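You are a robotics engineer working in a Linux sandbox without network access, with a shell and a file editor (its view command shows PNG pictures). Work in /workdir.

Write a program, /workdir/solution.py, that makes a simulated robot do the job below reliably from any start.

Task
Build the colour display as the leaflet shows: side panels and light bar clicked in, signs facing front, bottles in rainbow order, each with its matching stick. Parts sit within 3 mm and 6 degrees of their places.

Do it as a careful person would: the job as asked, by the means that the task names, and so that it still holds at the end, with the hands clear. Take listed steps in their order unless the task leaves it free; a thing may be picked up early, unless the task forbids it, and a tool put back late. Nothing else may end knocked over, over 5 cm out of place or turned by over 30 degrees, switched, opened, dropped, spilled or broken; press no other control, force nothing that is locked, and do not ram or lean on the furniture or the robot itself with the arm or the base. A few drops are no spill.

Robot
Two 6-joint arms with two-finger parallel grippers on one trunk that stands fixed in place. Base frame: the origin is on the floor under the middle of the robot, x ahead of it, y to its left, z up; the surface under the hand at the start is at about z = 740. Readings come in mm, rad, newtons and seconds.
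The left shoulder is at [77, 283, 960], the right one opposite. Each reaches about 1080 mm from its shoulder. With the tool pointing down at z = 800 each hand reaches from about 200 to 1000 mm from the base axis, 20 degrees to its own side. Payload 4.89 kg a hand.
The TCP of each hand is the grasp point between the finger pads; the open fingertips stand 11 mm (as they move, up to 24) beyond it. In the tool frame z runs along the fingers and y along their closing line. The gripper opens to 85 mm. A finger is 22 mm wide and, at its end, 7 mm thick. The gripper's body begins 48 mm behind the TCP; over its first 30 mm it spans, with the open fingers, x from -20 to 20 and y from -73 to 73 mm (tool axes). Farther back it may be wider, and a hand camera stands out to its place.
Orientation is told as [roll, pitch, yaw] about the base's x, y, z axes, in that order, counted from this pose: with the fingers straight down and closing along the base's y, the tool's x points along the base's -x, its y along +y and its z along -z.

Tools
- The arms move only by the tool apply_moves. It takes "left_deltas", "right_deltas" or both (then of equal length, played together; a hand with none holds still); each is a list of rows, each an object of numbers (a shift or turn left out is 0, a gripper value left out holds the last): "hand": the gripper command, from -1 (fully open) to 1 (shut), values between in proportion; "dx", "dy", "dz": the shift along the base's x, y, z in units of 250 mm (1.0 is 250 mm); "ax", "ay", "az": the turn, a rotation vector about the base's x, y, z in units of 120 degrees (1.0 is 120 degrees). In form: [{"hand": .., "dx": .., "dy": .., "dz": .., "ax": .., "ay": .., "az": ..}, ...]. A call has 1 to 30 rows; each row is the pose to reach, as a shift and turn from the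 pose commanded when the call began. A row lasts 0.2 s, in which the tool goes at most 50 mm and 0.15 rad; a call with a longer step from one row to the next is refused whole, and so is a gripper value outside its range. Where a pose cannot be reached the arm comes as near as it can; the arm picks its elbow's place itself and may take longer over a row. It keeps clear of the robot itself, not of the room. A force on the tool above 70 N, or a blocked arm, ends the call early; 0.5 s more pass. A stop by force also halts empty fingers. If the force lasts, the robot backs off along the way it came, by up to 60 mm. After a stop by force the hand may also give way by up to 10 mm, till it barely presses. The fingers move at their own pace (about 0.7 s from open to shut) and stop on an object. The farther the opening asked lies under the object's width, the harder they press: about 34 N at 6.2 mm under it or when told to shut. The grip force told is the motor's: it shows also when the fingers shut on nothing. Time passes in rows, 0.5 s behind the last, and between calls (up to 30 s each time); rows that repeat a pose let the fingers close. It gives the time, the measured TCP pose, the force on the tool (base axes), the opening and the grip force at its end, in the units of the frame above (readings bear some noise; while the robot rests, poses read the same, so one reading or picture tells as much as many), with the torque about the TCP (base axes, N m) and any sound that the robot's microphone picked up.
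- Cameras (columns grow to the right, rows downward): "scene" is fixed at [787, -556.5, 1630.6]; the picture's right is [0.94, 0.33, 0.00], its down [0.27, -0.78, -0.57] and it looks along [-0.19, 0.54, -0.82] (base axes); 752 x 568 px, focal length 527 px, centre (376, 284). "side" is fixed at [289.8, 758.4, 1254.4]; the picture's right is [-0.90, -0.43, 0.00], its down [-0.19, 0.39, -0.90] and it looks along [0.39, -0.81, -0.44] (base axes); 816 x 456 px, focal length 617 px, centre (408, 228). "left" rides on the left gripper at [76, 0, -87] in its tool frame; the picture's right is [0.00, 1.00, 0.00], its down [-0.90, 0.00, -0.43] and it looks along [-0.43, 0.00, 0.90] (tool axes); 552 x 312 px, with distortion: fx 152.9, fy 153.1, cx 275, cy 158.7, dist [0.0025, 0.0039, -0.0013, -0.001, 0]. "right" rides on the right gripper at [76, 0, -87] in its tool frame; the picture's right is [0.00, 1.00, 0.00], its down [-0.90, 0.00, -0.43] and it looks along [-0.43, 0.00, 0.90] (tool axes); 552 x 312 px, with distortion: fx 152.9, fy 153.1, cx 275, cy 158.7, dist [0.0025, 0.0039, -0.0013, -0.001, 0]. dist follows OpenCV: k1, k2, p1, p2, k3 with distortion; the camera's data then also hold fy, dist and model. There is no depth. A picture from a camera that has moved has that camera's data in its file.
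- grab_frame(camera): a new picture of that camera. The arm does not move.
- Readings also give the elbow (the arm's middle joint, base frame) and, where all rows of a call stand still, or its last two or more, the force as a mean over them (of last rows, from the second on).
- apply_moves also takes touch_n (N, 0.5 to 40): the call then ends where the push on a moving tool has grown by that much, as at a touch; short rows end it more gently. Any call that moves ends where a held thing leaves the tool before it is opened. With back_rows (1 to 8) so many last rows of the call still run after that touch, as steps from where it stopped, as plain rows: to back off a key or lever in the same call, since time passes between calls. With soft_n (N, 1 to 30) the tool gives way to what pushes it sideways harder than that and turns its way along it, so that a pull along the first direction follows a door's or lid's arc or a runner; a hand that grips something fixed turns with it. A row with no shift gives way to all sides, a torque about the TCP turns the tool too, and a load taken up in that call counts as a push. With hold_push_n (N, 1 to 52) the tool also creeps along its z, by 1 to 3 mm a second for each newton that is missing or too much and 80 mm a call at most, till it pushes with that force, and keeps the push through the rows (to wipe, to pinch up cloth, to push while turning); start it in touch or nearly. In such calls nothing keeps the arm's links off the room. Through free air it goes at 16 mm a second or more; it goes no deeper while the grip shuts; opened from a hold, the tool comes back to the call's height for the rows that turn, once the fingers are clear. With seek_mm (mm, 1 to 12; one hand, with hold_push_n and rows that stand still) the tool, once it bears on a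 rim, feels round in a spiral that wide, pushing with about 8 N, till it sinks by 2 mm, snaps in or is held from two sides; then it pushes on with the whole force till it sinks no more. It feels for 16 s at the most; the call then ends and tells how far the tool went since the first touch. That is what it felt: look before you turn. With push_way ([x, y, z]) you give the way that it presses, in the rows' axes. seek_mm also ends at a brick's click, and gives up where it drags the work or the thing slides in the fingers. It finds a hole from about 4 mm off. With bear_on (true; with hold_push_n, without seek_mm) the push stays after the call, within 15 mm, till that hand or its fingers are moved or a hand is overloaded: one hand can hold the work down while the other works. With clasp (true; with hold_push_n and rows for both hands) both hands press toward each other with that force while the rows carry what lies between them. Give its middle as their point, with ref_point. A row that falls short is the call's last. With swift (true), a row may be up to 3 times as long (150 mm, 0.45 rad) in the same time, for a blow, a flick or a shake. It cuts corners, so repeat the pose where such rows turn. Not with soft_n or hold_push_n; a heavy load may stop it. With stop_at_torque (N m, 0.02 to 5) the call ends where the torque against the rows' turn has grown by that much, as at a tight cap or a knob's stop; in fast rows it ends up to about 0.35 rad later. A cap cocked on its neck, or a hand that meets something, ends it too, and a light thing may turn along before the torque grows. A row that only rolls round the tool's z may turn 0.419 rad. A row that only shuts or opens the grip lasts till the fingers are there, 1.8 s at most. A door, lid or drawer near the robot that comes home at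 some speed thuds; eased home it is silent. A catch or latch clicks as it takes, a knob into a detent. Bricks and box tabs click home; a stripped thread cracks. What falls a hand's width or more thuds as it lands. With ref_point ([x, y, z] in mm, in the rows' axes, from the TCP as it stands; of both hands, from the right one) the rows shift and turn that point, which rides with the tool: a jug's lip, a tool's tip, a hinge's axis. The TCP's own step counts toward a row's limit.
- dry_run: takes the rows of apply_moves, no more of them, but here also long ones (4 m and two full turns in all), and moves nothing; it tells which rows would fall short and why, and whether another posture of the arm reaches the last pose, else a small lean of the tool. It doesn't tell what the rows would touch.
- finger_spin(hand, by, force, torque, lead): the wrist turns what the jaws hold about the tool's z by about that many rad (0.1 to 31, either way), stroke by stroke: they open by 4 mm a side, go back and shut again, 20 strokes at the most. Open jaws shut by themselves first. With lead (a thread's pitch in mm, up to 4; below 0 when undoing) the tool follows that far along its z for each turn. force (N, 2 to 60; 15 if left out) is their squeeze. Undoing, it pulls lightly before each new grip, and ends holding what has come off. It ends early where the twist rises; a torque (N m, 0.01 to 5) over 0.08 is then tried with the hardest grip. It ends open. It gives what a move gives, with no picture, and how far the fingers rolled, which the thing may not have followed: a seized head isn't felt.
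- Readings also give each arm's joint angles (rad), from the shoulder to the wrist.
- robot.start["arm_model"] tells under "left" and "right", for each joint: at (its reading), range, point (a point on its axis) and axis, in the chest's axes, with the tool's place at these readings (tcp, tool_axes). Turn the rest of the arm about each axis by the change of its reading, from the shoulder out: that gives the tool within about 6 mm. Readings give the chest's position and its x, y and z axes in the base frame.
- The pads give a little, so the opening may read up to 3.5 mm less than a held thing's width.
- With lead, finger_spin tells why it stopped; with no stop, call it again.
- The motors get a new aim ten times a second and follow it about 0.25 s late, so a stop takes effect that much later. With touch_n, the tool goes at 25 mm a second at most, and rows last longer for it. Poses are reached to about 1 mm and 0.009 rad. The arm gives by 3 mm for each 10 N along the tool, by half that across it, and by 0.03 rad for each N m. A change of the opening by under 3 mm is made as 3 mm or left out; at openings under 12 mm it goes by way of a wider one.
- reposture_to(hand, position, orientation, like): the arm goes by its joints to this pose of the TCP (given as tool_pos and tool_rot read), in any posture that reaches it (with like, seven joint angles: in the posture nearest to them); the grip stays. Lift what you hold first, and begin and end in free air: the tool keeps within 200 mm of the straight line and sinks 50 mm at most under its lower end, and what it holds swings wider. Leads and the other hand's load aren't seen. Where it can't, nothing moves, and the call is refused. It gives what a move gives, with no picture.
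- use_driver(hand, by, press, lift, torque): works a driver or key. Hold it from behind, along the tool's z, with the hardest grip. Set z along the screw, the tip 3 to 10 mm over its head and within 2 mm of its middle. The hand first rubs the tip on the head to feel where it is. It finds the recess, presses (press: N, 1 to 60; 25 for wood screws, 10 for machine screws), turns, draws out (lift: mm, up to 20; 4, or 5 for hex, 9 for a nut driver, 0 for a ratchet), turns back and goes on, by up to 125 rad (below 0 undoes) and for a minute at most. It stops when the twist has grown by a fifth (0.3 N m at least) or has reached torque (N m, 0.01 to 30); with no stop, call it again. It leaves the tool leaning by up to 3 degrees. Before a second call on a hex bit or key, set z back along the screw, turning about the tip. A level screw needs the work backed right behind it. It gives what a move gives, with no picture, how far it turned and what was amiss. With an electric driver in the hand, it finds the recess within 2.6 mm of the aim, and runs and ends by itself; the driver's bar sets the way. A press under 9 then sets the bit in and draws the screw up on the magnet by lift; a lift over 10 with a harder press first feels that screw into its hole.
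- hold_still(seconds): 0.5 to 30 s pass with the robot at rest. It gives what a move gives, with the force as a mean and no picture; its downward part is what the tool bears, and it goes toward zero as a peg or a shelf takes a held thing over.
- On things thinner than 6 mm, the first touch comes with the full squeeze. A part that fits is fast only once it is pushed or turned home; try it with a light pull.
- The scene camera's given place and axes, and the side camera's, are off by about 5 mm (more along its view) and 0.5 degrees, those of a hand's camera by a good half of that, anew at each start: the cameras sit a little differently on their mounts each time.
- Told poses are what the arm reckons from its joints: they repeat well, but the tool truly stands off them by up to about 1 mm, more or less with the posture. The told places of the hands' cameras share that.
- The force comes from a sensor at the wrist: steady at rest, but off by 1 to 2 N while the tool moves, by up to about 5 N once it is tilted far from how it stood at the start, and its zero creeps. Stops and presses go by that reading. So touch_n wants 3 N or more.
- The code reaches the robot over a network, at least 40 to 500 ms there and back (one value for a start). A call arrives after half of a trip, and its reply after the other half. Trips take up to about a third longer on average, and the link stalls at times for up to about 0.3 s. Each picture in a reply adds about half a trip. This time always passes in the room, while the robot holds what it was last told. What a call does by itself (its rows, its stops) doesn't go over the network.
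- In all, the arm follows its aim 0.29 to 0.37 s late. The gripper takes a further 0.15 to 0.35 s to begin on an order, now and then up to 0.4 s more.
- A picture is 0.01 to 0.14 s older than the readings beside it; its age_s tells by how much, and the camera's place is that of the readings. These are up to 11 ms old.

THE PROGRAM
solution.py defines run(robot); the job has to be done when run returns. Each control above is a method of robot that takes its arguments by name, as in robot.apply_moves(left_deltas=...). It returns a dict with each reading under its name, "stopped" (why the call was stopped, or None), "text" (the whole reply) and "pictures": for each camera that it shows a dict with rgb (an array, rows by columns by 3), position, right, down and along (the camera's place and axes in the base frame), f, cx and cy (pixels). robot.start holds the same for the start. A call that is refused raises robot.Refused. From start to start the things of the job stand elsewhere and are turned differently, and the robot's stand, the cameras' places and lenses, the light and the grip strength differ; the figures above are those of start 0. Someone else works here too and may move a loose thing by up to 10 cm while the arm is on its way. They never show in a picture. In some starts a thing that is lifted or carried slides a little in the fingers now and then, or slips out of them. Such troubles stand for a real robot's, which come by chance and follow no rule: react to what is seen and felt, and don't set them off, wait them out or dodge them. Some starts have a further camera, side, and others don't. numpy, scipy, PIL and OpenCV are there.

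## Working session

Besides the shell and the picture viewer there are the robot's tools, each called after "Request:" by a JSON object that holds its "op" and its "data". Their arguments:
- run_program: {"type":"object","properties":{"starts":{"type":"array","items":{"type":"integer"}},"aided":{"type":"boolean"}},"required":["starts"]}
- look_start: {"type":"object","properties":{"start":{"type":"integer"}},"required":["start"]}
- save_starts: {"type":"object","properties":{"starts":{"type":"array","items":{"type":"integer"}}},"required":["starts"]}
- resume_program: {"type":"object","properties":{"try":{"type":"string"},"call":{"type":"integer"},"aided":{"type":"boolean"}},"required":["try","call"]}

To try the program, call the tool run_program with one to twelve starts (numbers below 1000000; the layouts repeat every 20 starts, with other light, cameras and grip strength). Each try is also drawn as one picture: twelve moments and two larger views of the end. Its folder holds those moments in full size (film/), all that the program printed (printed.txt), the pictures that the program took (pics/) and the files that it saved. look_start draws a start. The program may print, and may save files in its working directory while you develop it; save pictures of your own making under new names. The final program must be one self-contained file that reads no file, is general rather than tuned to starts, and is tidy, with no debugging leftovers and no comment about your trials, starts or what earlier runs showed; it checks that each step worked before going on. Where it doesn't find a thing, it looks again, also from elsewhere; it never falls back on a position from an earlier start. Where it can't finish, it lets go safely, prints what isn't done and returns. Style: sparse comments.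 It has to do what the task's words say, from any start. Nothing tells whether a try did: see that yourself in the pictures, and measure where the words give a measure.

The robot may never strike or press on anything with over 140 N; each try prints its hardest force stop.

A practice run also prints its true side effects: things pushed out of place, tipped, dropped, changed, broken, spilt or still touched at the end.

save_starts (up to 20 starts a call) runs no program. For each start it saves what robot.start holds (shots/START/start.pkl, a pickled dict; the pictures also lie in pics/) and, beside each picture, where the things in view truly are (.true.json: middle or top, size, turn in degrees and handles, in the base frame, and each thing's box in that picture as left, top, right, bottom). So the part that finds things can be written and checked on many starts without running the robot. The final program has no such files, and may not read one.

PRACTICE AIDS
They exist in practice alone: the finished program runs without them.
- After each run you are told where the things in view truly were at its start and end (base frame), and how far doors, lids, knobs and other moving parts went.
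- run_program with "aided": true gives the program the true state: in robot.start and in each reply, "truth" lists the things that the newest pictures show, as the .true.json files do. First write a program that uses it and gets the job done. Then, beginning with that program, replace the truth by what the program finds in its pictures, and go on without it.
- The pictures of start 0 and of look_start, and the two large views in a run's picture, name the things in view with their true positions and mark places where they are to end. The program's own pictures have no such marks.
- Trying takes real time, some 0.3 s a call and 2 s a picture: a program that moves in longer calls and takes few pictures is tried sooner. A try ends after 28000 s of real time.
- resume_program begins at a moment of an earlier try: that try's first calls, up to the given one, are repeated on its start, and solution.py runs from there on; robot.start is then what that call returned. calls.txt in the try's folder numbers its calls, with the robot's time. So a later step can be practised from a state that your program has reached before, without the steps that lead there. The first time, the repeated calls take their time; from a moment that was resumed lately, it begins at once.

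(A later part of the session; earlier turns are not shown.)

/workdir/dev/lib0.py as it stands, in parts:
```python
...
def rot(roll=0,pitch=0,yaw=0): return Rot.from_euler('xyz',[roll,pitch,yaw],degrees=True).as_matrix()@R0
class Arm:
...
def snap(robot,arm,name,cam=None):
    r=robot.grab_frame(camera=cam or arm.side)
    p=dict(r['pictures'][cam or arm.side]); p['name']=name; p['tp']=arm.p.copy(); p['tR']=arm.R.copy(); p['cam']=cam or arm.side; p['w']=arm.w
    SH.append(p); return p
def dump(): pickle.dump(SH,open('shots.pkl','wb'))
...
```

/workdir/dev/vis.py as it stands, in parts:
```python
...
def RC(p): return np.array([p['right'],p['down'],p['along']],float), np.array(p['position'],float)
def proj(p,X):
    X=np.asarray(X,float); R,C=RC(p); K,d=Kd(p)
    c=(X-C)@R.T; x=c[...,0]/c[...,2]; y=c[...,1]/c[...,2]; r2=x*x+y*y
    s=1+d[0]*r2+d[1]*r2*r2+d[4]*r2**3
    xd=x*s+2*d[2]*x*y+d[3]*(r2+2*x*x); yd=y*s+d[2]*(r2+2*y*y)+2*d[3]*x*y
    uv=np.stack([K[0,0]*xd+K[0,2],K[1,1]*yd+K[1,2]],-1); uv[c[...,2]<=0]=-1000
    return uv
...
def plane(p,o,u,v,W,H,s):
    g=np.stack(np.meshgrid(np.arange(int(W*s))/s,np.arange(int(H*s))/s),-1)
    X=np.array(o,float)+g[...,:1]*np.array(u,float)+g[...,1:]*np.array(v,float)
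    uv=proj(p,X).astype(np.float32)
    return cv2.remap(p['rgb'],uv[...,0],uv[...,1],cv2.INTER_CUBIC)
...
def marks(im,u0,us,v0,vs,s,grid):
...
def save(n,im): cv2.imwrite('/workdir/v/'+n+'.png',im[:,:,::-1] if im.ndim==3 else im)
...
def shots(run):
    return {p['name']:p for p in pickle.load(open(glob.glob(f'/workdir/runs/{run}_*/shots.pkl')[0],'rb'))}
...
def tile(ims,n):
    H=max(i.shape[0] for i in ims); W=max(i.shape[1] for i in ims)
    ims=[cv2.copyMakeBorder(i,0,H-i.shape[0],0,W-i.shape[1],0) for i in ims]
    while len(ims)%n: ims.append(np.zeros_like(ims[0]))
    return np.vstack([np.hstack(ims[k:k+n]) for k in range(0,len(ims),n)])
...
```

View /workdir/v/a.png

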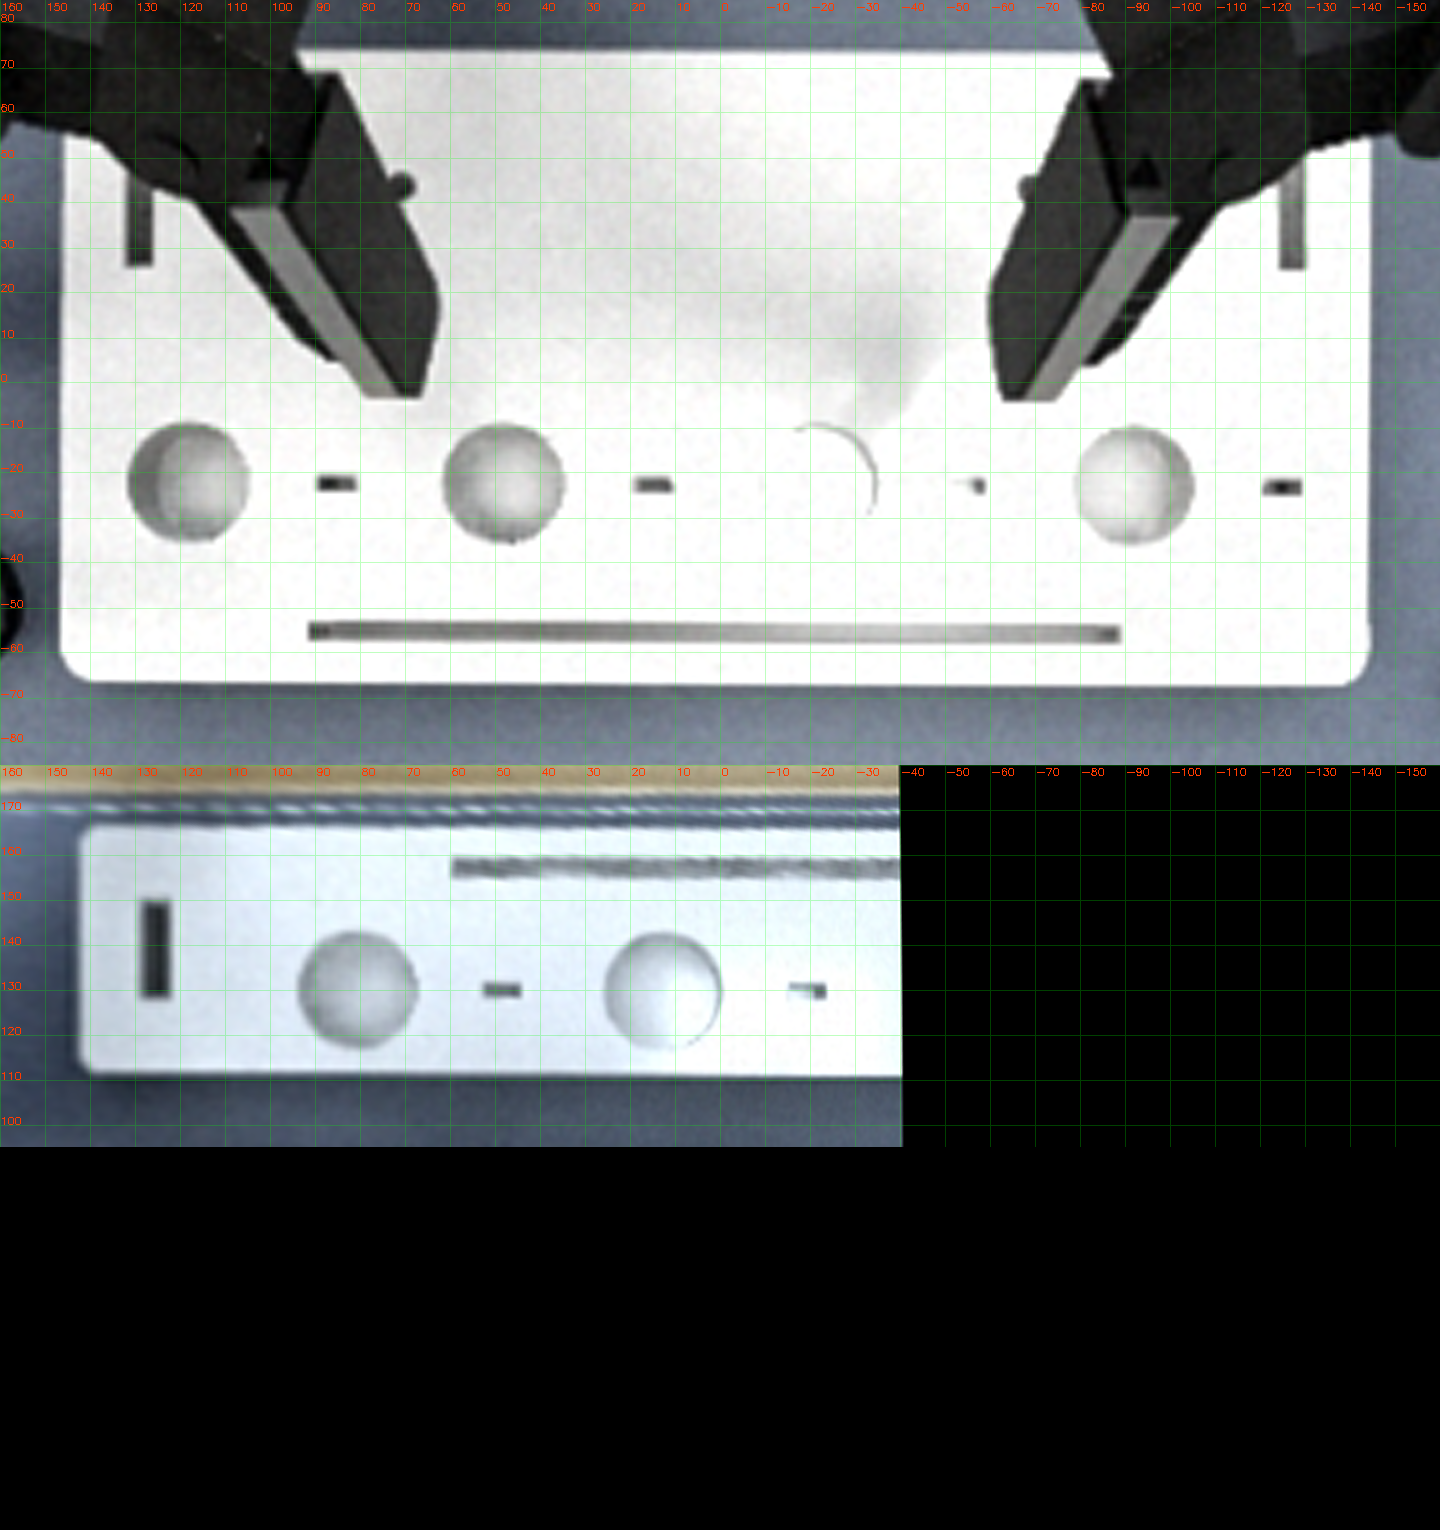

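```bash
cd /workdir/dev; cat > ba.py <<'EOF'
from vis import *
from scipy.spatial.transform import Rotation as Rot
from scipy.optimize import least_squares
from scipy.ndimage import gaussian_filter1d
import sys
S=shots('004')
def tip(w): return np.sqrt(57.5**2-(w/2-5.5)**2)-33
def hulls(w):
    t=tip(w); h=w/2; out=[]
    def ex(pts,x): return np.array([[s*x,y,z] for y,z in pts for s in(-1,1)],float)
    for s in(-1,1):
        out.append(ex([(s*h,t),(s*(h+7),t),(s*(h+12),t-6),(s*(h+12),t-42),(s*h,t-42)],11.5))
        out.append(ex([(s*h,t-39),(s*(h+14),t-39),(s*(h+31),t-46),(s*(62+h/4),-62-h/2),(s*5,-80)],20))
    out.append(ex([(-20,-47),(20,-47),(40,-80),(-40,-80)],20))
    return out
def gmask(p):
    m=np.zeros(p['rgb'].shape[:2],np.uint8)
    for H in hulls(p['w']):
        uv=proj(p,H@p['tR'].T+p['tp']); cv2.fillConvexPoly(m,cv2.convexHull(uv.astype(np.int32)),1)
    return cv2.dilate(m,np.ones((15,15),np.uint8))
def rect(cx,cy,a,b,sgn,r=0,st=3):
    P=[];N=[]
    for n,(l,o) in [((1,0),(b,a)),((-1,0),(b,a)),((0,1),(a,b)),((0,-1),(a,b))]:
        n=np.array(n,float); t=np.array([-n[1],n[0]]); 
        for s in RS[(round(l0[0]),round(l0[1]),abs(int(n[0])))]:
            P.append([cx,cy]+n*o+t*s); N.append(n*sgn)
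    return P,N
F={'B':[('o',0,0,70,145,9)]+[('c',-26,y,13.5) for y in(117,47,-23,-93)]+[('r',-26,y,1.75,4.5) for y in(84,14,-56,-126)]+[('r',-59,0,2,90.5)]+[('r',40,y,18,3.25) for y in(128,-128)]+[('c',40,y,3) for y in(70,-70)],
   'S':[('o',0,0,28,145,6)]+[('c',-9,y,13.5) for y in(83,15,-53)]+[('r',-9,y,1.75,4.5) for y in(51,-17,-85)]+[('r',18,0,2.5,61)]+[('r',0,y,11,3.5) for y in(128,-128)]}
P=[];N=[];J=[];OB=[];names=[];x0=[];KIND=[]
for ob,fs in F.items():
    for f in fs:
        k=len(x0)
        if f[0]=='c':
            x0+=list(f[1:4]); names.append((ob,f[0],k,3))
            for a in np.linspace(0,2*np.pi,int(max(8,f[3]*2)),endpoint=False):
                n=np.array([np.cos(a),np.sin(a)]); P.append(np.array(f[1:3])+n*f[3]); N.append(-n); J.append((k,k+2,n)); OB.append(ob=='S'); KIND.append(0)
        else:
            x0+=list(f[1:5]); names.append((ob,f[0],k,4)); r=f[5] if f[0]=='o' else 1.5
            for n in [(1,0),(-1,0),(0,1),(0,-1)]:
                ax=0 if n[0] else 1; n=np.array(n,float); t=np.array([-n[1],n[0]]); l=f[4-ax]-r
                for s in (np.linspace(-l,l,int(l/(3 if f[0]=='o' else 1.5))+1) if l>1.5 else [0]):
                    P.append(np.array(f[1:3])+n*f[3+ax]+t*s); N.append(n if f[0]=='o' else -n); J.append((k,k+2+ax,n)); OB.append(ob=='S'); KIND.append(f[0]=='o')
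P=np.array(P);N=np.array(N);OB=np.array(OB);x0=np.array(x0,float);KIND=np.array(KIND,bool)
K0=np.array([j[0] for j in J]);K1=np.array([j[1] for j in J]);KN=np.array([j[2] for j in J])
V=[S[k] for k in S if k[1] in 'bs' and k[0] in 'lr']+[S[k] for k in('lp1','lp3')]
for p in V: p['m']=gmask(p); p['g']=p['rgb'].astype(np.float32).mean(2)
# params: 2*(6 handeye+5 intr+1 bias), 2*4 pose, feats, per view 3
n0=32; nf=len(x0)
def cam(p,x,i=None):
    q=dict(p); h=x[:12] if p['cam']=='left' else x[12:24]
    R,C=RC(p); R=Rot.from_rotvec(h[3:6]/100).as_matrix()@R
    q['position']=C+p['tR']@h[:3]
    if i is not None: q['position']=q['position']+x[n0+nf+3*i:n0+nf+3*i+3]
    q['right'],q['down'],q['along']=R
    q['f']=p['f']+h[6];q['fy']=p['fy']+h[6];q['cx']=p['cx']+h[7];q['cy']=p['cy']+h[8];q['dist']=p['dist']+[h[9]/100,h[10]/100,0,0,0]
    return q,h[11]
def world(x):
    d=x[n0:n0+nf]; Q=P+np.c_[d[K0],d[K0+1]]+d[K1][:,None]*KN
    o=np.where(OB[:,None],np.array([679,-100,763,0])+x[28:32],np.array([545,-100,765,0])+x[24:28]); c,s=np.cos(o[:,3]/100),np.sin(o[:,3]/100)
    return np.c_[c*Q[:,0]-s*Q[:,1]+o[:,0],s*Q[:,0]+c*Q[:,1]+o[:,1],o[:,2]]
def measure(q,X,rng):
    N3=np.c_[N,np.zeros(len(N))]; T3=np.c_[-N[:,1],N[:,0],np.zeros(len(N))]
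    uv=proj(q,X); t=proj(q,X+.1*T3)-uv; t/=np.linalg.norm(t,axis=1)[:,None]+1e-9; n=np.c_[t[:,1],-t[:,0]]
    sc=((proj(q,X+.1*N3)-uv)*n).sum(1)*10; n*=np.sign(sc)[:,None]
    ok=(uv[:,0]>6)&(uv[:,0]<545)&(uv[:,1]>6)&(uv[:,1]<305)&(abs(sc)>.45)
    ok&=~(KIND&(((q['position']-X)*N3).sum(1)>-3))
    ok[ok]&=q['m'][uv[ok,1].astype(int),uv[ok,0].astype(int)]==0
    idx=np.where(ok)[0]; s=np.arange(-rng-1,rng+1.01,.25)
    pr=0
    for o in(-.7,0,.7):
        G=(uv[idx,None]+s[None,:,None]*n[idx,None]+o*t[idx,None]).astype(np.float32)
        pr=pr+cv2.remap(q['g'],G[...,0],G[...,1],cv2.INTER_CUBIC)/3
    g=-gaussian_filter1d(pr,2,axis=1,order=1)*4
    j=g[:,4:-4].argmax(1)+4; r=np.arange(len(idx)); a,b,c=g[r,j-1],g[r,j],g[r,j+1]
    good=(b>8)&(b>=a)&(b>=c); off=s[j]+.25*.5*(a-c)/(a-2*b+c-1e-9)
    return idx[good],(uv[idx]+off[:,None]*n[idx])[good],n[idx][good]
def solve(x,rng,sig):
    X=world(x); M=[measure(cam(p,x,i)[0],X,rng) for i,p in enumerate(V)]
    free=np.where(sig>0)[0]
    def res(x,split=False):
        X=world(x); out=[]
        for i,(p,(idx,uv,n)) in enumerate(zip(V,M)):
            q,b=cam(p,x,i); out.append(((proj(q,X[idx])-uv)*n).sum(1)+b)
        return out if split else np.concatenate(out)
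    for it in range(3):
        r=res(x); Jm=np.stack([(res(x+1e-3*np.eye(len(x))[k])-r)/1e-3 for k in free],1)
        w=1/(1+(r/(rng/8))**2)/1.0
        x=x.copy(); x[free]-=np.linalg.solve(Jm.T@(Jm*w[:,None])+np.diag(1/sig[free]**2),Jm.T@(w*r)+x[free]/sig[free]**2)
    r=res(x); print('n',len(r),'mad',np.median(abs(r))*1.48); return x
if __name__=='__main__':
    np.set_printoptions(precision=2,suppress=True,linewidth=160)
    x=np.zeros(n0+nf+3*len(V)); sig=np.zeros(len(x)); sig[[0,1,2,3,4,5,11,12,13,14,15,16,17,23]]=5; sig[24:32]=10
    for rng in(6,4,3,2): x=solve(x,rng,sig)
    sig[n0:n0+nf]=2
    for n in names:
        if n[1]=='o': sig[n0+n[2]:n0+n[2]+2]=0
    for rng in(2,2): x=solve(x,rng,sig)
    print(x[:12],x[12:24],x[24:32],sep='\n')
    sig[n0+nf:]=.3
    for rng in(2,2): x=solve(x,rng,sig)
    print(x[:12],x[12:24],x[24:32],sep='\n')
    sig[6:11]=3; sig[18:23]=3
    for rng in(2,2): x=solve(x,rng,sig)
    print(x[:12],x[12:24],x[24:32],sep='\n')
    for ob,k,i,n in names: print(ob,k,(x0+x[n0:n0+nf])[i:i+n])
    for i,p in enumerate(V): print(p['name'],x[n0+nf+3*i:n0+nf+3*i+3],end='; ')
    np.save('ba.npy',x)
EOF
time python3 ba.py
```

```text
n 10822 mad 0.4540999652179699
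n 11948 mad 0.3490891242197086
n 11887 mad 0.3429747575182607
n 11748 mad 0.3351058608914348
n 11753 mad 0.20628553337365443
n 11979 mad 0.2013623188555819
[-0.78 -1.21 -0.11  0.38 -0.27  0.54  0.    0.    0.    0.    0.    0.21]
[ 0.48  2.42 -4.82  0.26 -0.34  0.35  0.    0.    0.    0.    0.    0.21]
[ 1.81  0.43 -0.04  0.12 -0.28  0.59 -0.3   0.08]
n 11995 mad 0.1586664428523232
n 11996 mad 0.15715328072458554
[-0.97 -1.18 -0.14  0.29 -0.25  0.54  0.    0.    0.    0.    0.    0.23]
[ 0.39  2.47 -4.84  0.22 -0.31  0.35  0.    0.    0.    0.    0.    0.22]
[ 1.8   0.46 -0.    0.12 -0.29  0.63 -0.24  0.03]
n 11995 mad 0.14830279735962257
n 12002 mad 0.14858014262312463
[-0.73 -1.49  0.26  0.12 -0.21  0.5  -0.05 -0.36 -0.61  0.01 -0.    0.23]
[ 0.68  2.13 -4.66  0.11 -0.26  0.32  0.17 -0.41 -0.46 -0.04  0.02  0.21]
[ 1.79  0.46 -0.17  0.1  -0.26  0.57 -0.39  0.06]
B o [  0.     0.    70.05 145.07]
B c [-25.99 116.93  13.66]
B c [-25.96  46.9   13.67]
B c [-25.95 -23.06  13.7 ]
B c [-25.93 -92.99  13.65]
B r [-25.96  83.98   1.87   4.49]
B r [-25.97  13.9    1.87   4.4 ]
B r [-26.01 -56.08   1.89   4.33]
B r [ -25.99 -126.      1.86    4.38]
B r [-58.98  -0.02   2.39  90.51]
B r [ 39.97 127.99  18.29   3.26]
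B r [  39.94 -127.97   18.23    3.22]
B c [40.05 69.96  3.17]
B c [ 40.   -70.05   3.15]
S o [  0.     0.    27.98 145.01]
S c [-8.92 81.97 13.73]
S c [-8.98 11.98 13.7 ]
S c [ -8.95 -58.01  13.73]
S r [-8.88 49.02  1.93  4.48]
S r [ -8.87 -18.95   1.9    6.45]
S r [ -8.89 -85.2    1.91   4.7 ]
S r [19.12  0.01  2.34 60.49]
S r [  0.08 128.02  11.5    3.64]
S r [   0.03 -127.97   11.45    3.52]
rb0 [ 0.24 -0.   -0.01]; rb1 [-0.2  -0.05  0.14]; rb2 [-0.01 -0.01  0.01]; rb3 [-0.06  0.04 -0.22]; rb4 [ 0.06  0.09 -0.23]; rb5 [0.03 0.   0.14]; rb6 [0.05 0.16 0.  ]; rb7 [-0.01 -0.06  0.14]; rb8 [0.03 0.04 0.09]; rb9 [-0.11  0.02  0.11]; rb10 [ 0.02 -0.02  0.17]; rb11 [0.   0.01 0.02]; rs1 [-0.05 -0.25 -0.11]; rs2 [-0.03  0.08 -0.1 ]; rs3 [-0.18 -0.06 -0.05]; rs4 [ 0.02 -0.02 -0.1 ]; lb0 [ 0.13 -0.05 -0.  ]; lb1 [-0.03 -0.09  0.07]; lb2 [ 0.06 -0.1  -0.02]; lb3 [ 0.15  0.06 -0.08]; lb4 [-0.    0.2  -0.24]; lb5 [-0.03  0.03  0.16]; lb6 [-0.1  -0.03 -0.21]; lb7 [ 0.16  0.02 -0.08]; lb8 [-0.01 -0.03  0.17]; lb9 [ 0.11 -0.16  0.11]; lb10 [-0.1  -0.19  0.08]; lb11 [-0.16  0.25  0.06]; lp1 [-0.02  0.08  0.05]; lp3 [ 0.07  0.03 -0.08]; 
real	0m7.511s
user	0m10.138s
sys	0m0.195s
```

```bash
cd /workdir/dev; cat > cal4.py <<'EOF'
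from ba import *
x=np.load('ba.npy')
C={k:cam(p,x)[0] for k,p in S.items() if p['cam']!='scene'}
O=np.array([546.8,-99.5,0])
def gam(im,g=.7): return (255*(im/255.)**g).astype(np.uint8)
def xz(p,y,x0,x1,z0,z1,s=6,g=10,O=O):
    im=gam(plane(p,O+[x0,y,z1],[1,0,0],[0,0,-1],x1-x0,z1-z0,s)); marks(im,x0,1,z1,-1,s,g); return im
def yz(p,x,y0,y1,z0,z1,s=6,g=10,O=O):
    im=gam(plane(p,O+[x,y1,z1],[0,-1,0],[0,0,-1],y1-y0,z1-z0,s)); marks(im,y1,-1,z1,-1,s,g); return im
def xy(p,z,x0,x1,y0,y1,s=6,g=10,O=O):
    im=gam(top(p,x0,x1,y0,y1,z,s,0,O)); marks(im,y1,-1,x1,-1,s,g); return im
EOF
python3 -c "
from cal4 import *
save('a',tile([xy(C['lp1'],825,60,150,210,320,5),xz(C['lp4'],233,60,150,740,850,5),xz(C['lp3'],233,60,150,740,850,5),xz(C['lp7'],297,60,150,740,850,5),xy(C['lp2'],825,60,150,210,320,5),yz(C['lp1'],80,210,320,740,850,5)],3))
"
```

```text
(no output)
```

View /workdir/v/a.png

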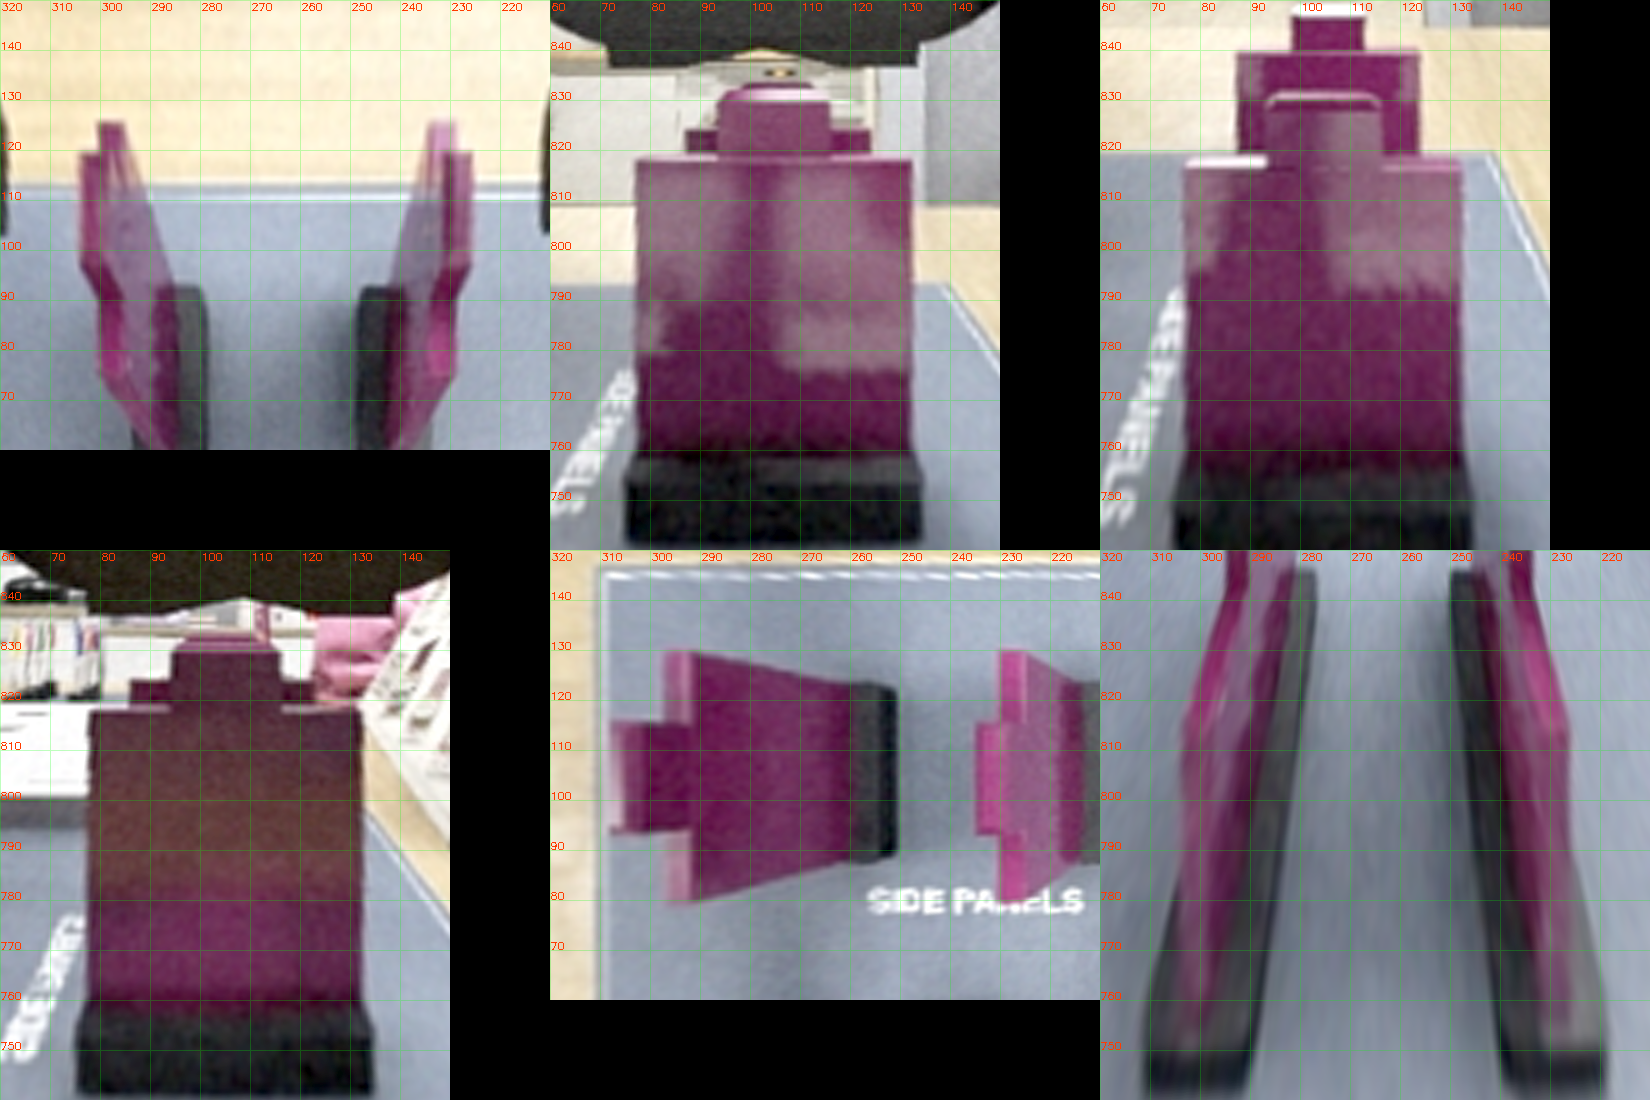

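```bash
cd /workdir/dev; python3 -c "
from cal4 import *
save('a',tile([xy(C['rl2'],765,25,65,-380,-175,4),xy(C['rl1'],765,25,65,-380,-175,4),xy(C['rl7'],765,25,65,-380,-175,4),xy(C['rl5'],765,25,65,-380,-175,4),yz(C['rl2'],91,-380,-175,740,780,4),yz(C['rl1'],91,-380,-175,740,780,4),yz(C['rk4'],91,-380,-175,740,780,4),xy(C['rl3'],770,75,115,-380,-175,4),yz(C['rk1'],35,-380,-175,740,780,4),yz(C['rk3'],35,-380,-175,740,780,4),yz(C['rl2'],146,-380,-175,740,780,4),yz(C['rl3'],146,-380,-175,835,875,4)],2))
save('b',tile([yz(C['rk2'],-67,-300,-230,740,840,5),yz(C['rk1'],-67,-300,-230,740,840,5),xz(C['rl7'],-195,-100,-30,740,840,5),xz(C['rb7'],-195,-100,-30,740,840,5),yz(C['lt2'],-55,200,270,740,840,5),yz(C['lt1'],-55,200,270,740,840,5),xy(C['lp1'],819,-20,40,230,300,5),xy(C['rl1'],820,-50,10,-300,-230,5)],4))
"
```

```text
(no output)
```

View /workdir/v/a.png

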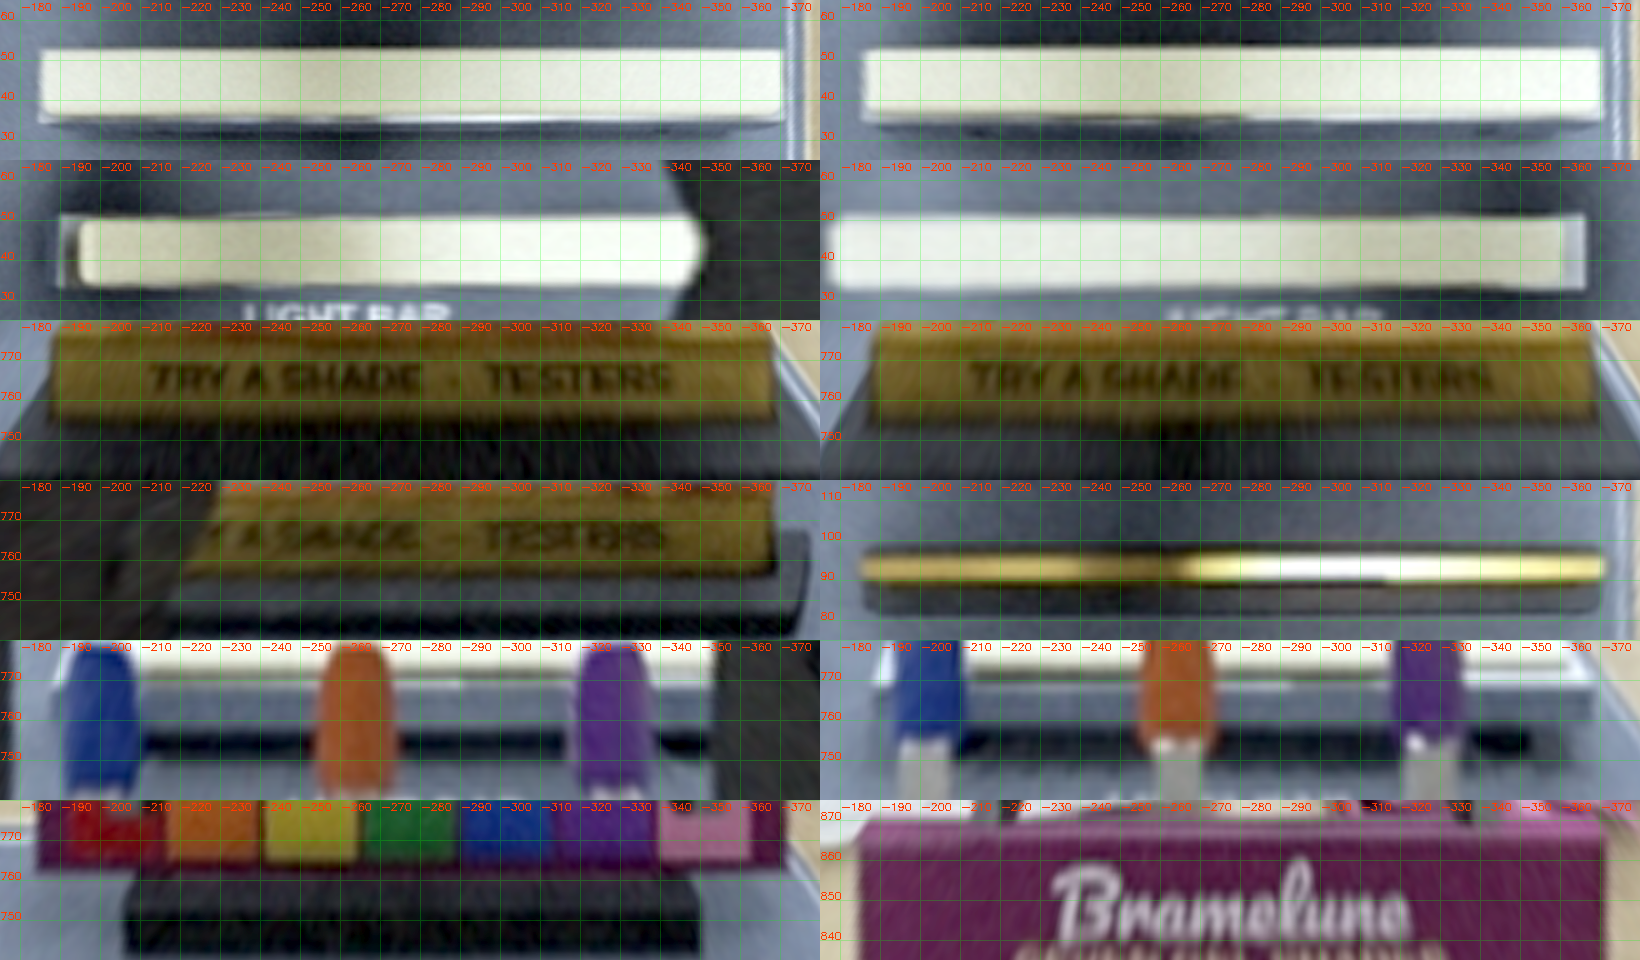

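View /workdir/v/b.png

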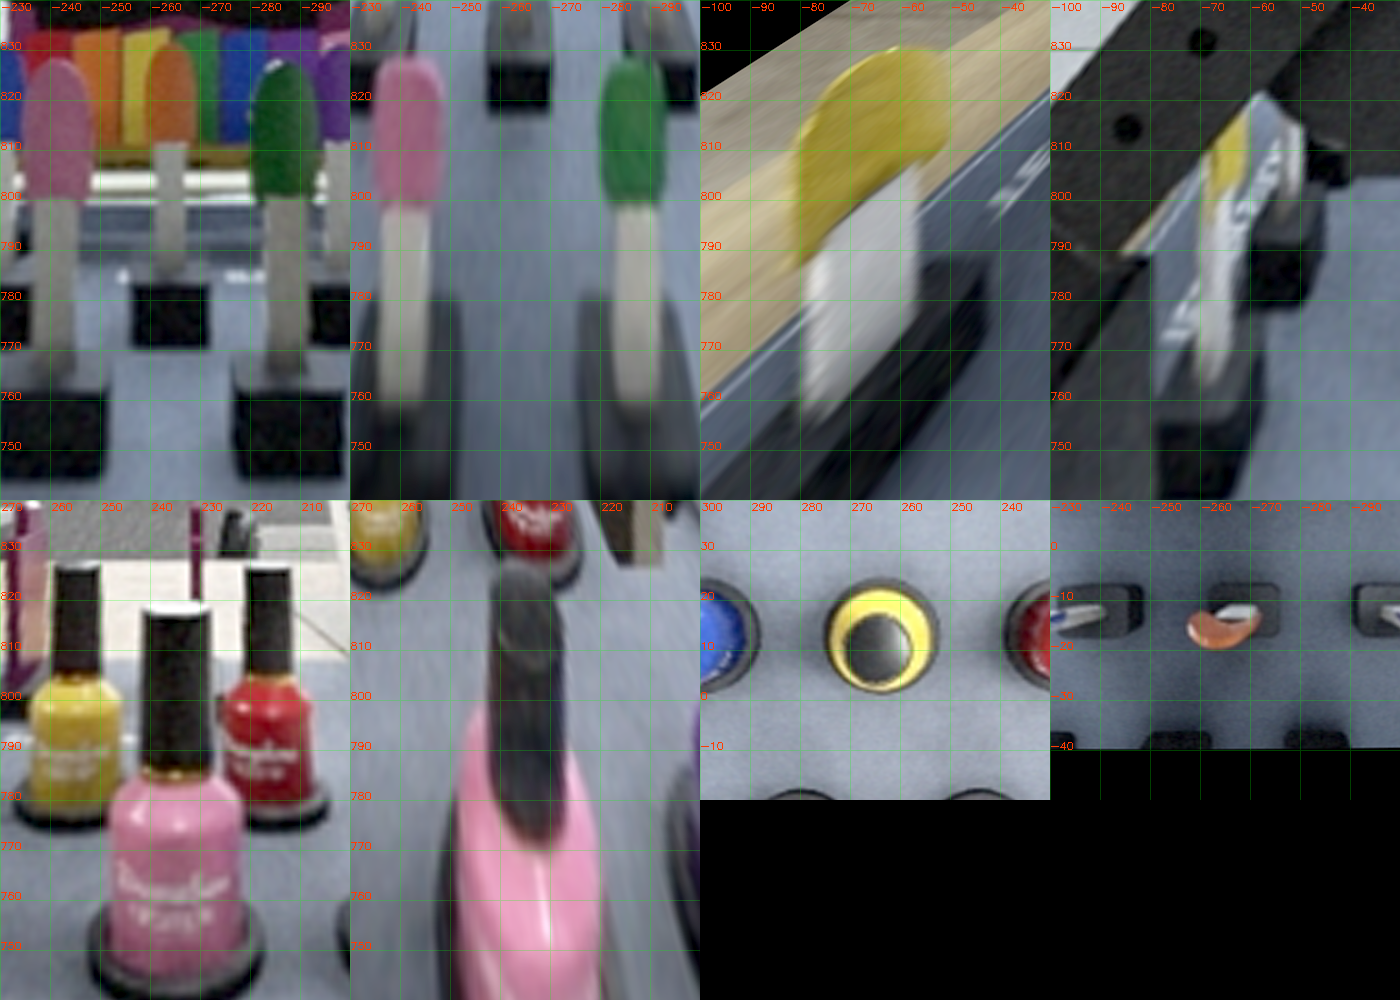

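```bash
cd /workdir; cat > dev/lib1.py <<'EOF'
def tip(w): return np.sqrt(57.5**2-(w/2-5.5)**2)-33
np.set_printoptions(precision=2,suppress=True,linewidth=170)
def extra(r):
    return [l for l in r['text'].split('\n') if not l.startswith(('left','right','chest','t:'))]
def st(a,n): print(n,a.r['t'],a.p,np.degrees(a.r[a.side+'_tool_rot']),'F',a.F,'T',a.r[a.side+'_torque'],'w',a.w,a.r[a.side+'_grasp_force'],extra(a.r))
def go(a,p=None,R=None,**k):
    p=a.p if p is None else p; R=a.cR if R is None else R
    a.cp=a.p.copy(); a.cR=a.R.copy(); r=a.go(p,R,**k); a.cR=R; return r
def rel(a,d=(0,0,0),**k):
    R=a.cR; r=a.go(a.cp+np.array(d,float),**k); a.cR=R; return r
def fine(a,p,R=None,n=4,**k):
    R=a.cR if R is None else R
    go(a,p,R,hold=2,**k); es=[]
    for i in range(n):
        e=a.p-p; v=Rot.from_matrix(a.R@R.T).as_rotvec(); es.append(np.r_[e,v*100])
        if abs(e[:2]).max()<.16 and abs(v).max()<.0025: break
        go(a,p,R,hold=2)
    print('   fine',*es)
def pick(a,p,R,wo,wc=0,up=90):
    p=np.array(p,float)
    go(a,p+[0,0,up],R,w=wo); fine(a,p); rel(a,w=wc); rel(a,hold=2); st(a,'grip')
    rel(a,[0,0,20],step=5); st(a,'lift'); go(a,p+[0,0,up])
def put(a,p,R,depth,up=90,tn=4):
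    p=np.array(p,float)
    go(a,p+[0,0,up],R); fine(a,p+[0,0,depth+3]); st(a,'hover')
    r=rel(a,[0,0,-depth-6],step=2,touch_n=tn); st(a,'touch'); print('    dz',a.p[2]-p[2])
def push(a,f):
    rel(a,hold=8,hold_push_n=f); st(a,'push')
def letgo(a,wo,up=70):
    rel(a,w=wo); rel(a,hold=2); st(a,'open'); rel(a,[0,0,up],step=20)
EOF
cat > dev/e1.py <<'EOF'
def run(robot):
    L=Arm(robot,'left'); Rr=Arm(robot,'right')
    B=np.array([546.8,-99.55,0.])
    go(Rr,[450,-480,1050],rot())
    for y0,y1 in((233,-128),(298,128)):
        pick(L,B+[105,y0,826],rot(),24)
        snap(robot,L,f'panel{y0}')
        put(L,B+[40,y1,830],rot(),12)
        snap(robot,L,f'panelin{y0}')
        push(L,12); push(L,25); push(L,40)
        rel(L,hold=3); st(L,'after')
        letgo(L,24)
        snap(robot,L,f'paneldone{y0}')
    go(L,[450,380,1050],rot())
    a=Rr
    pick(a,B+[42.5,-278,760+24],rot(0,0,90),34,up=120); snap(robot,a,'bar')
    put(a,B+[40,0,766+24],rot(0,0,90),9,up=120); snap(robot,a,'barin')
    push(a,12); push(a,25); push(a,40)
    letgo(a,34,120); snap(robot,a,'bardone')
    dump()
EOF
cat dev/lib0.py dev/lib1.py dev/e1.py > solution.py
```

```text
(no output)
```

Request:
{"op": "run_program", "data": {"starts": [4], "aided": true}}

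```text
start 4: the program ran to its end; ended at 134 s after 82 calls; force stops 0; side effects: none; picture: runs/005_start4/film.png
truly, at the start (base frame, mm): upper display shelf middle [679.0, -100.0, 756.0], turned -90.0 degrees; header sign middle [695.0, -378.0, 809.0], turned -90.0 degrees; red tester bottle middle [557.0, 110.0, 784.0], turned -115.0 degrees; orange tester bottle middle [492.0, 190.0, 784.0], turned -78.0 degrees; yellow tester bottle middle [557.0, 165.0, 784.0], turned -91.0 degrees; red tester stick middle [481.0, -433.0, 788.0], turned -90.0 degrees; orange tester stick middle [530.0, -364.0, 788.0], turned -90.0 degrees; yellow tester stick middle [480.0, -295.0, 788.0], turned -90.0 degrees; green tester bottle middle [492.0, 245.0, 784.0], turned -104.0 degrees; blue tester bottle middle [557.0, 220.0, 784.0], turned -67.0 degrees; purple tester bottle middle [492.0, 85.0, 784.0], turned -80.0 degrees; pink tester bottle middle [492.0, 135.0, 784.0], turned -93.0 degrees; green tester stick middle [480.0, -387.0, 788.0], turned -90.0 degrees; blue tester stick middle [530.0, -318.0, 788.0], turned -90.0 degrees; purple tester stick middle [530.0, -410.0, 788.0], turned -90.0 degrees; pink tester stick middle [480.0, -341.0, 788.0], turned -90.0 degrees
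truly, at the end (base frame, mm): upper display shelf middle [679.0, -100.0, 756.0], turned -90.0 degrees; header sign middle [695.0, -378.0, 809.0], turned -90.0 degrees; red tester bottle middle [557.0, 110.0, 784.0], turned -115.0 degrees; orange tester bottle middle [492.0, 190.0, 784.0], turned -78.0 degrees; yellow tester bottle middle [557.0, 165.0, 784.0], turned -91.0 degrees; red tester stick middle [481.0, -433.0, 788.0], turned -90.0 degrees; orange tester stick middle [531.0, -364.0, 788.0], turned -90.0 degrees; yellow tester stick middle [481.0, -295.0, 788.0], turned -90.0 degrees; green tester bottle middle [492.0, 245.0, 784.0], turned -104.0 degrees; blue tester bottle middle [557.0, 220.0, 784.0], turned -67.0 degrees; purple tester bottle middle [492.0, 85.0, 784.0], turned -80.0 degrees; pink tester bottle middle [492.0, 135.0, 784.0], turned -93.0 degrees; green tester stick middle [481.0, -387.0, 788.0], turned -90.0 degrees; blue tester stick middle [531.0, -318.0, 788.0], turned -90.0 degrees; purple tester stick middle [531.0, -410.0, 788.0], turned -90.0 degrees; pink tester stick middle [481.0, -341.0, 788.0], turned -90.0 degrees
-0.11] F [-0.2  0.  -0.1] T [0.0, -0.03, -0.01] w 6.1 32.7 []
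   fine [ 0.5   0.65  0.    0.5   0.5  -0.2 ] [-0.1  -0.25  0.   -0.7   0.   -0.2 ] [ 0.2   0.65 -0.2   0.2  -0.4  -0.1 ] [-0.1  -0.55 -0.2   0.5   0.6  -0.2 ]
hover 70.5 [587.  29. 846.] [-0.4  0.   0.4] F [-0.1 -0.2  0.2] T [0.0, -0.01, 0.0] w 6.1 32.4 []
touch 73.0 [587.1  28.7 831. ] [-0.4  0.   0.4] F [-0.2 -0.4  1. ] T [0.02, -0.05, 0.0] w 6.1 32.5 ["stopped in row 9 (left hand): the force on the tool changed by as much as was asked; the commanded pose now lies on the row's line, as far along as the tool got"]
    dz 1.0
push 75.9 [587.1  28.3 829.8] [-0.29 -0.23  0.4 ] F [-0.2  0.2 10.9] T [0.17, 0.05, 0.02] w 6.1 32.5 ['heard: snap']
push 78.5 [587.2  28.2 829.7] [-0.29 -0.23  0.4 ] F [-3.   1.9 24.1] T [0.21, 0.17, 0.02] w 6.1 32.5 []
push 81.0 [587.3  28.1 829.7] [-0.29 -0.29  0.4 ] F [-6.8  4.1 39.5] T [0.25, 0.25, 0.02] w 6.1 32.8 []
after 82.6 [587.3  28.1 829.6] [-0.29 -0.29  0.4 ] F [-6.9  4.1 39.5] T [0.24, 0.19, 0.01] w 6.1 32.6 []
open 86.4 [587.5  28.1 829.7] [-0.17 -0.29  0.29] F [ 0.3 -0.2  0.2] T [0.03, 0.04, 0.02] w 24.1 0.0 []
   fine [ 0.2   0.15  0.6   0.2  -0.5  -0.38] [ 0.3   0.15 -0.2   0.5   0.3   0.52] [-0.3  -0.95 -0.2  -0.5  -0.2  -0.28] [ 0.3   0.05 -0.1   0.2  -0.6   0.52]
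grip 104.8 [ 589.7 -377.5  783.9] [ 0.4   0.17 89.84] F [-0.8 -0.4  0.1] T [0.0, -0.12, 0.02] w 18.0 34.0 []
lift 106.4 [ 589.7 -377.6  804. ] [ 0.4   0.17 89.84] F [-0.6 -0.1 -0.6] T [0.01, -0.09, 0.01] w 18.0 33.8 []
   fine [ 0.   -0.65  0.7  -0.4   0.3  -0.38] [ 0.3   0.35 -0.6   0.3   0.2  -0.38] [-0.1  -0.55  0.4   0.2  -0.7   0.52] [-0.4   0.65  0.   -0.4   0.4   0.52]
hover 117.7 [ 587.  -100.1  801.8] [ 0.11 -0.29 89.78] F [-0.2 -0.1 -0.7] T [0.01, -0.02, -0.01] w 18.0 34.0 []
touch 120.2 [587.  -99.8 790.2] [ 0.11 -0.17 89.78] F [0.  0.1 0.5] T [-0.04, -0.01, 0.03] w 18.0 34.3 ["stopped in row 8 (right hand): the force on the tool changed by as much as was asked; the commanded pose now lies on the row's line, as far along as the tool got"]
    dz 0.20000000000004547
push 123.1 [587.6 -99.7 790.1] [ 0.23  0.   89.9 ] F [-1.9 -0.6 10.8] T [-0.15, 0.09, 0.1] w 18.0 33.5 []
push 125.7 [587.5 -99.5 789. ] [ 0.   -0.11 89.9 ] F [-4.  -3.9 25.7] T [-0.1, 0.17, 0.09] w 18.0 33.8 []
push 128.3 [587.5 -99.5 788.9] [-0.11  0.   89.9 ] F [-7.5 -5.8 39.7] T [-0.12, 0.3, 0.08] w 18.0 34.5 []
open 131.9 [587.9 -99.6 789. ] [ 0.   -0.23 89.9 ] F [-0.5 -0.4  0.4] T [0.03, -0.07, 0.02] w 33.9 0.0 []
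```

```bash
cd /workdir; head -14 runs/005*/printed.txt | cut -c1-220; cd dev; python3 -c "
from vis import *
S=shots('005')
save('a',tile([p['rgb'][::-1,::-1] for p in S.values()],3))"
```

```text
   fine [-0.2   0.05  0.   -0.1   0.    0.  ] [-0.2   0.05  0.1  -0.1   0.    0.  ] [-0.2   0.05  0.1  -0.1   0.    0.  ] [ 0.6  -0.25 -0.8   0.7  -0.3   0.  ]
grip 14.6 [651.7 132.3 825.9] [-0.57  0.   -0.11] F [ 0.  -4.  -0.3] T [-0.27, 0.0, 0.02] w 6.1 33.1 []
lift 16.2 [651.1 133.4 846.2] [-0.11  0.    0.  ] F [-0.3  0.  -0.4] T [0.0, -0.05, 0.01] w 6.1 32.6 []
   fine [ 0.3   0.75  0.2   0.   -0.3   0.  ] [ 0.2  -0.05  0.1   0.   -0.3   0.  ] [ 0.2  -0.05  0.1   0.2   0.5  -0.  ] [-0.8   0.25  0.    0.   -0.3   0.  ]
hover 27.4 [ 586.9 -227.7  845.1] [ 0.   -0.17  0.  ] F [0.  0.2 0. ] T [-0.02, -0.01, 0.01] w 6.1 33.3 []
touch 30.2 [ 587.  -227.7  831.2] [ 0.   -0.17  0.  ] F [-0.3 -0.2  0.5] T [-0.01, -0.05, 0.02] w 6.1 32.4 ["stopped in row 9 (left hand): the force on the tool changed by as much as was asked; the commanded pose now lie
    dz 1.2000000000000455
push 33.0 [ 586.8 -227.9  830.1] [ 0.   -0.11  0.  ] F [-2.6  2.4 11.7] T [0.13, 0.11, 0.03] w 6.1 32.6 ['heard: snap']
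push 35.6 [ 586.8 -227.9  830.1] [-0.11 -0.11  0.  ] F [-4.3  4.6 24.6] T [0.19, 0.24, 0.02] w 6.1 33.2 []
push 38.2 [ 586.9 -228.   830. ] [-0.11 -0.4   0.  ] F [-8.2  8.1 39.3] T [0.27, 0.18, 0.03] w 6.1 32.4 []
after 39.8 [ 587.  -228.1  830. ] [-0.11 -0.4   0.  ] F [-8.   8.1 39.4] T [0.26, 0.18, 0.02] w 6.1 32.1 []
open 43.5 [ 586.9 -228.   830. ] [-0.11 -0.4   0.  ] F [-0.2 -0.2  0.3] T [0.02, -0.03, 0.02] w 24.1 0.0 []
   fine [-0.3  -0.15 -0.2  -0.4   0.   -0.2 ] [-0.4  -0.25 -0.1   0.5  -0.3  -0.2 ] [0.7  0.05 0.   0.2  0.7  0.7 ] [-0.3   0.55  0.   -0.2  -0.2  -0.2 ]
grip 58.5 [652.1 198.9 825.9] [ 0.29 -0.11 -0.06] F [-0.3  2.5  0.4] T [0.24, -0.02, 0.05] w 6.1 32.5 []
```

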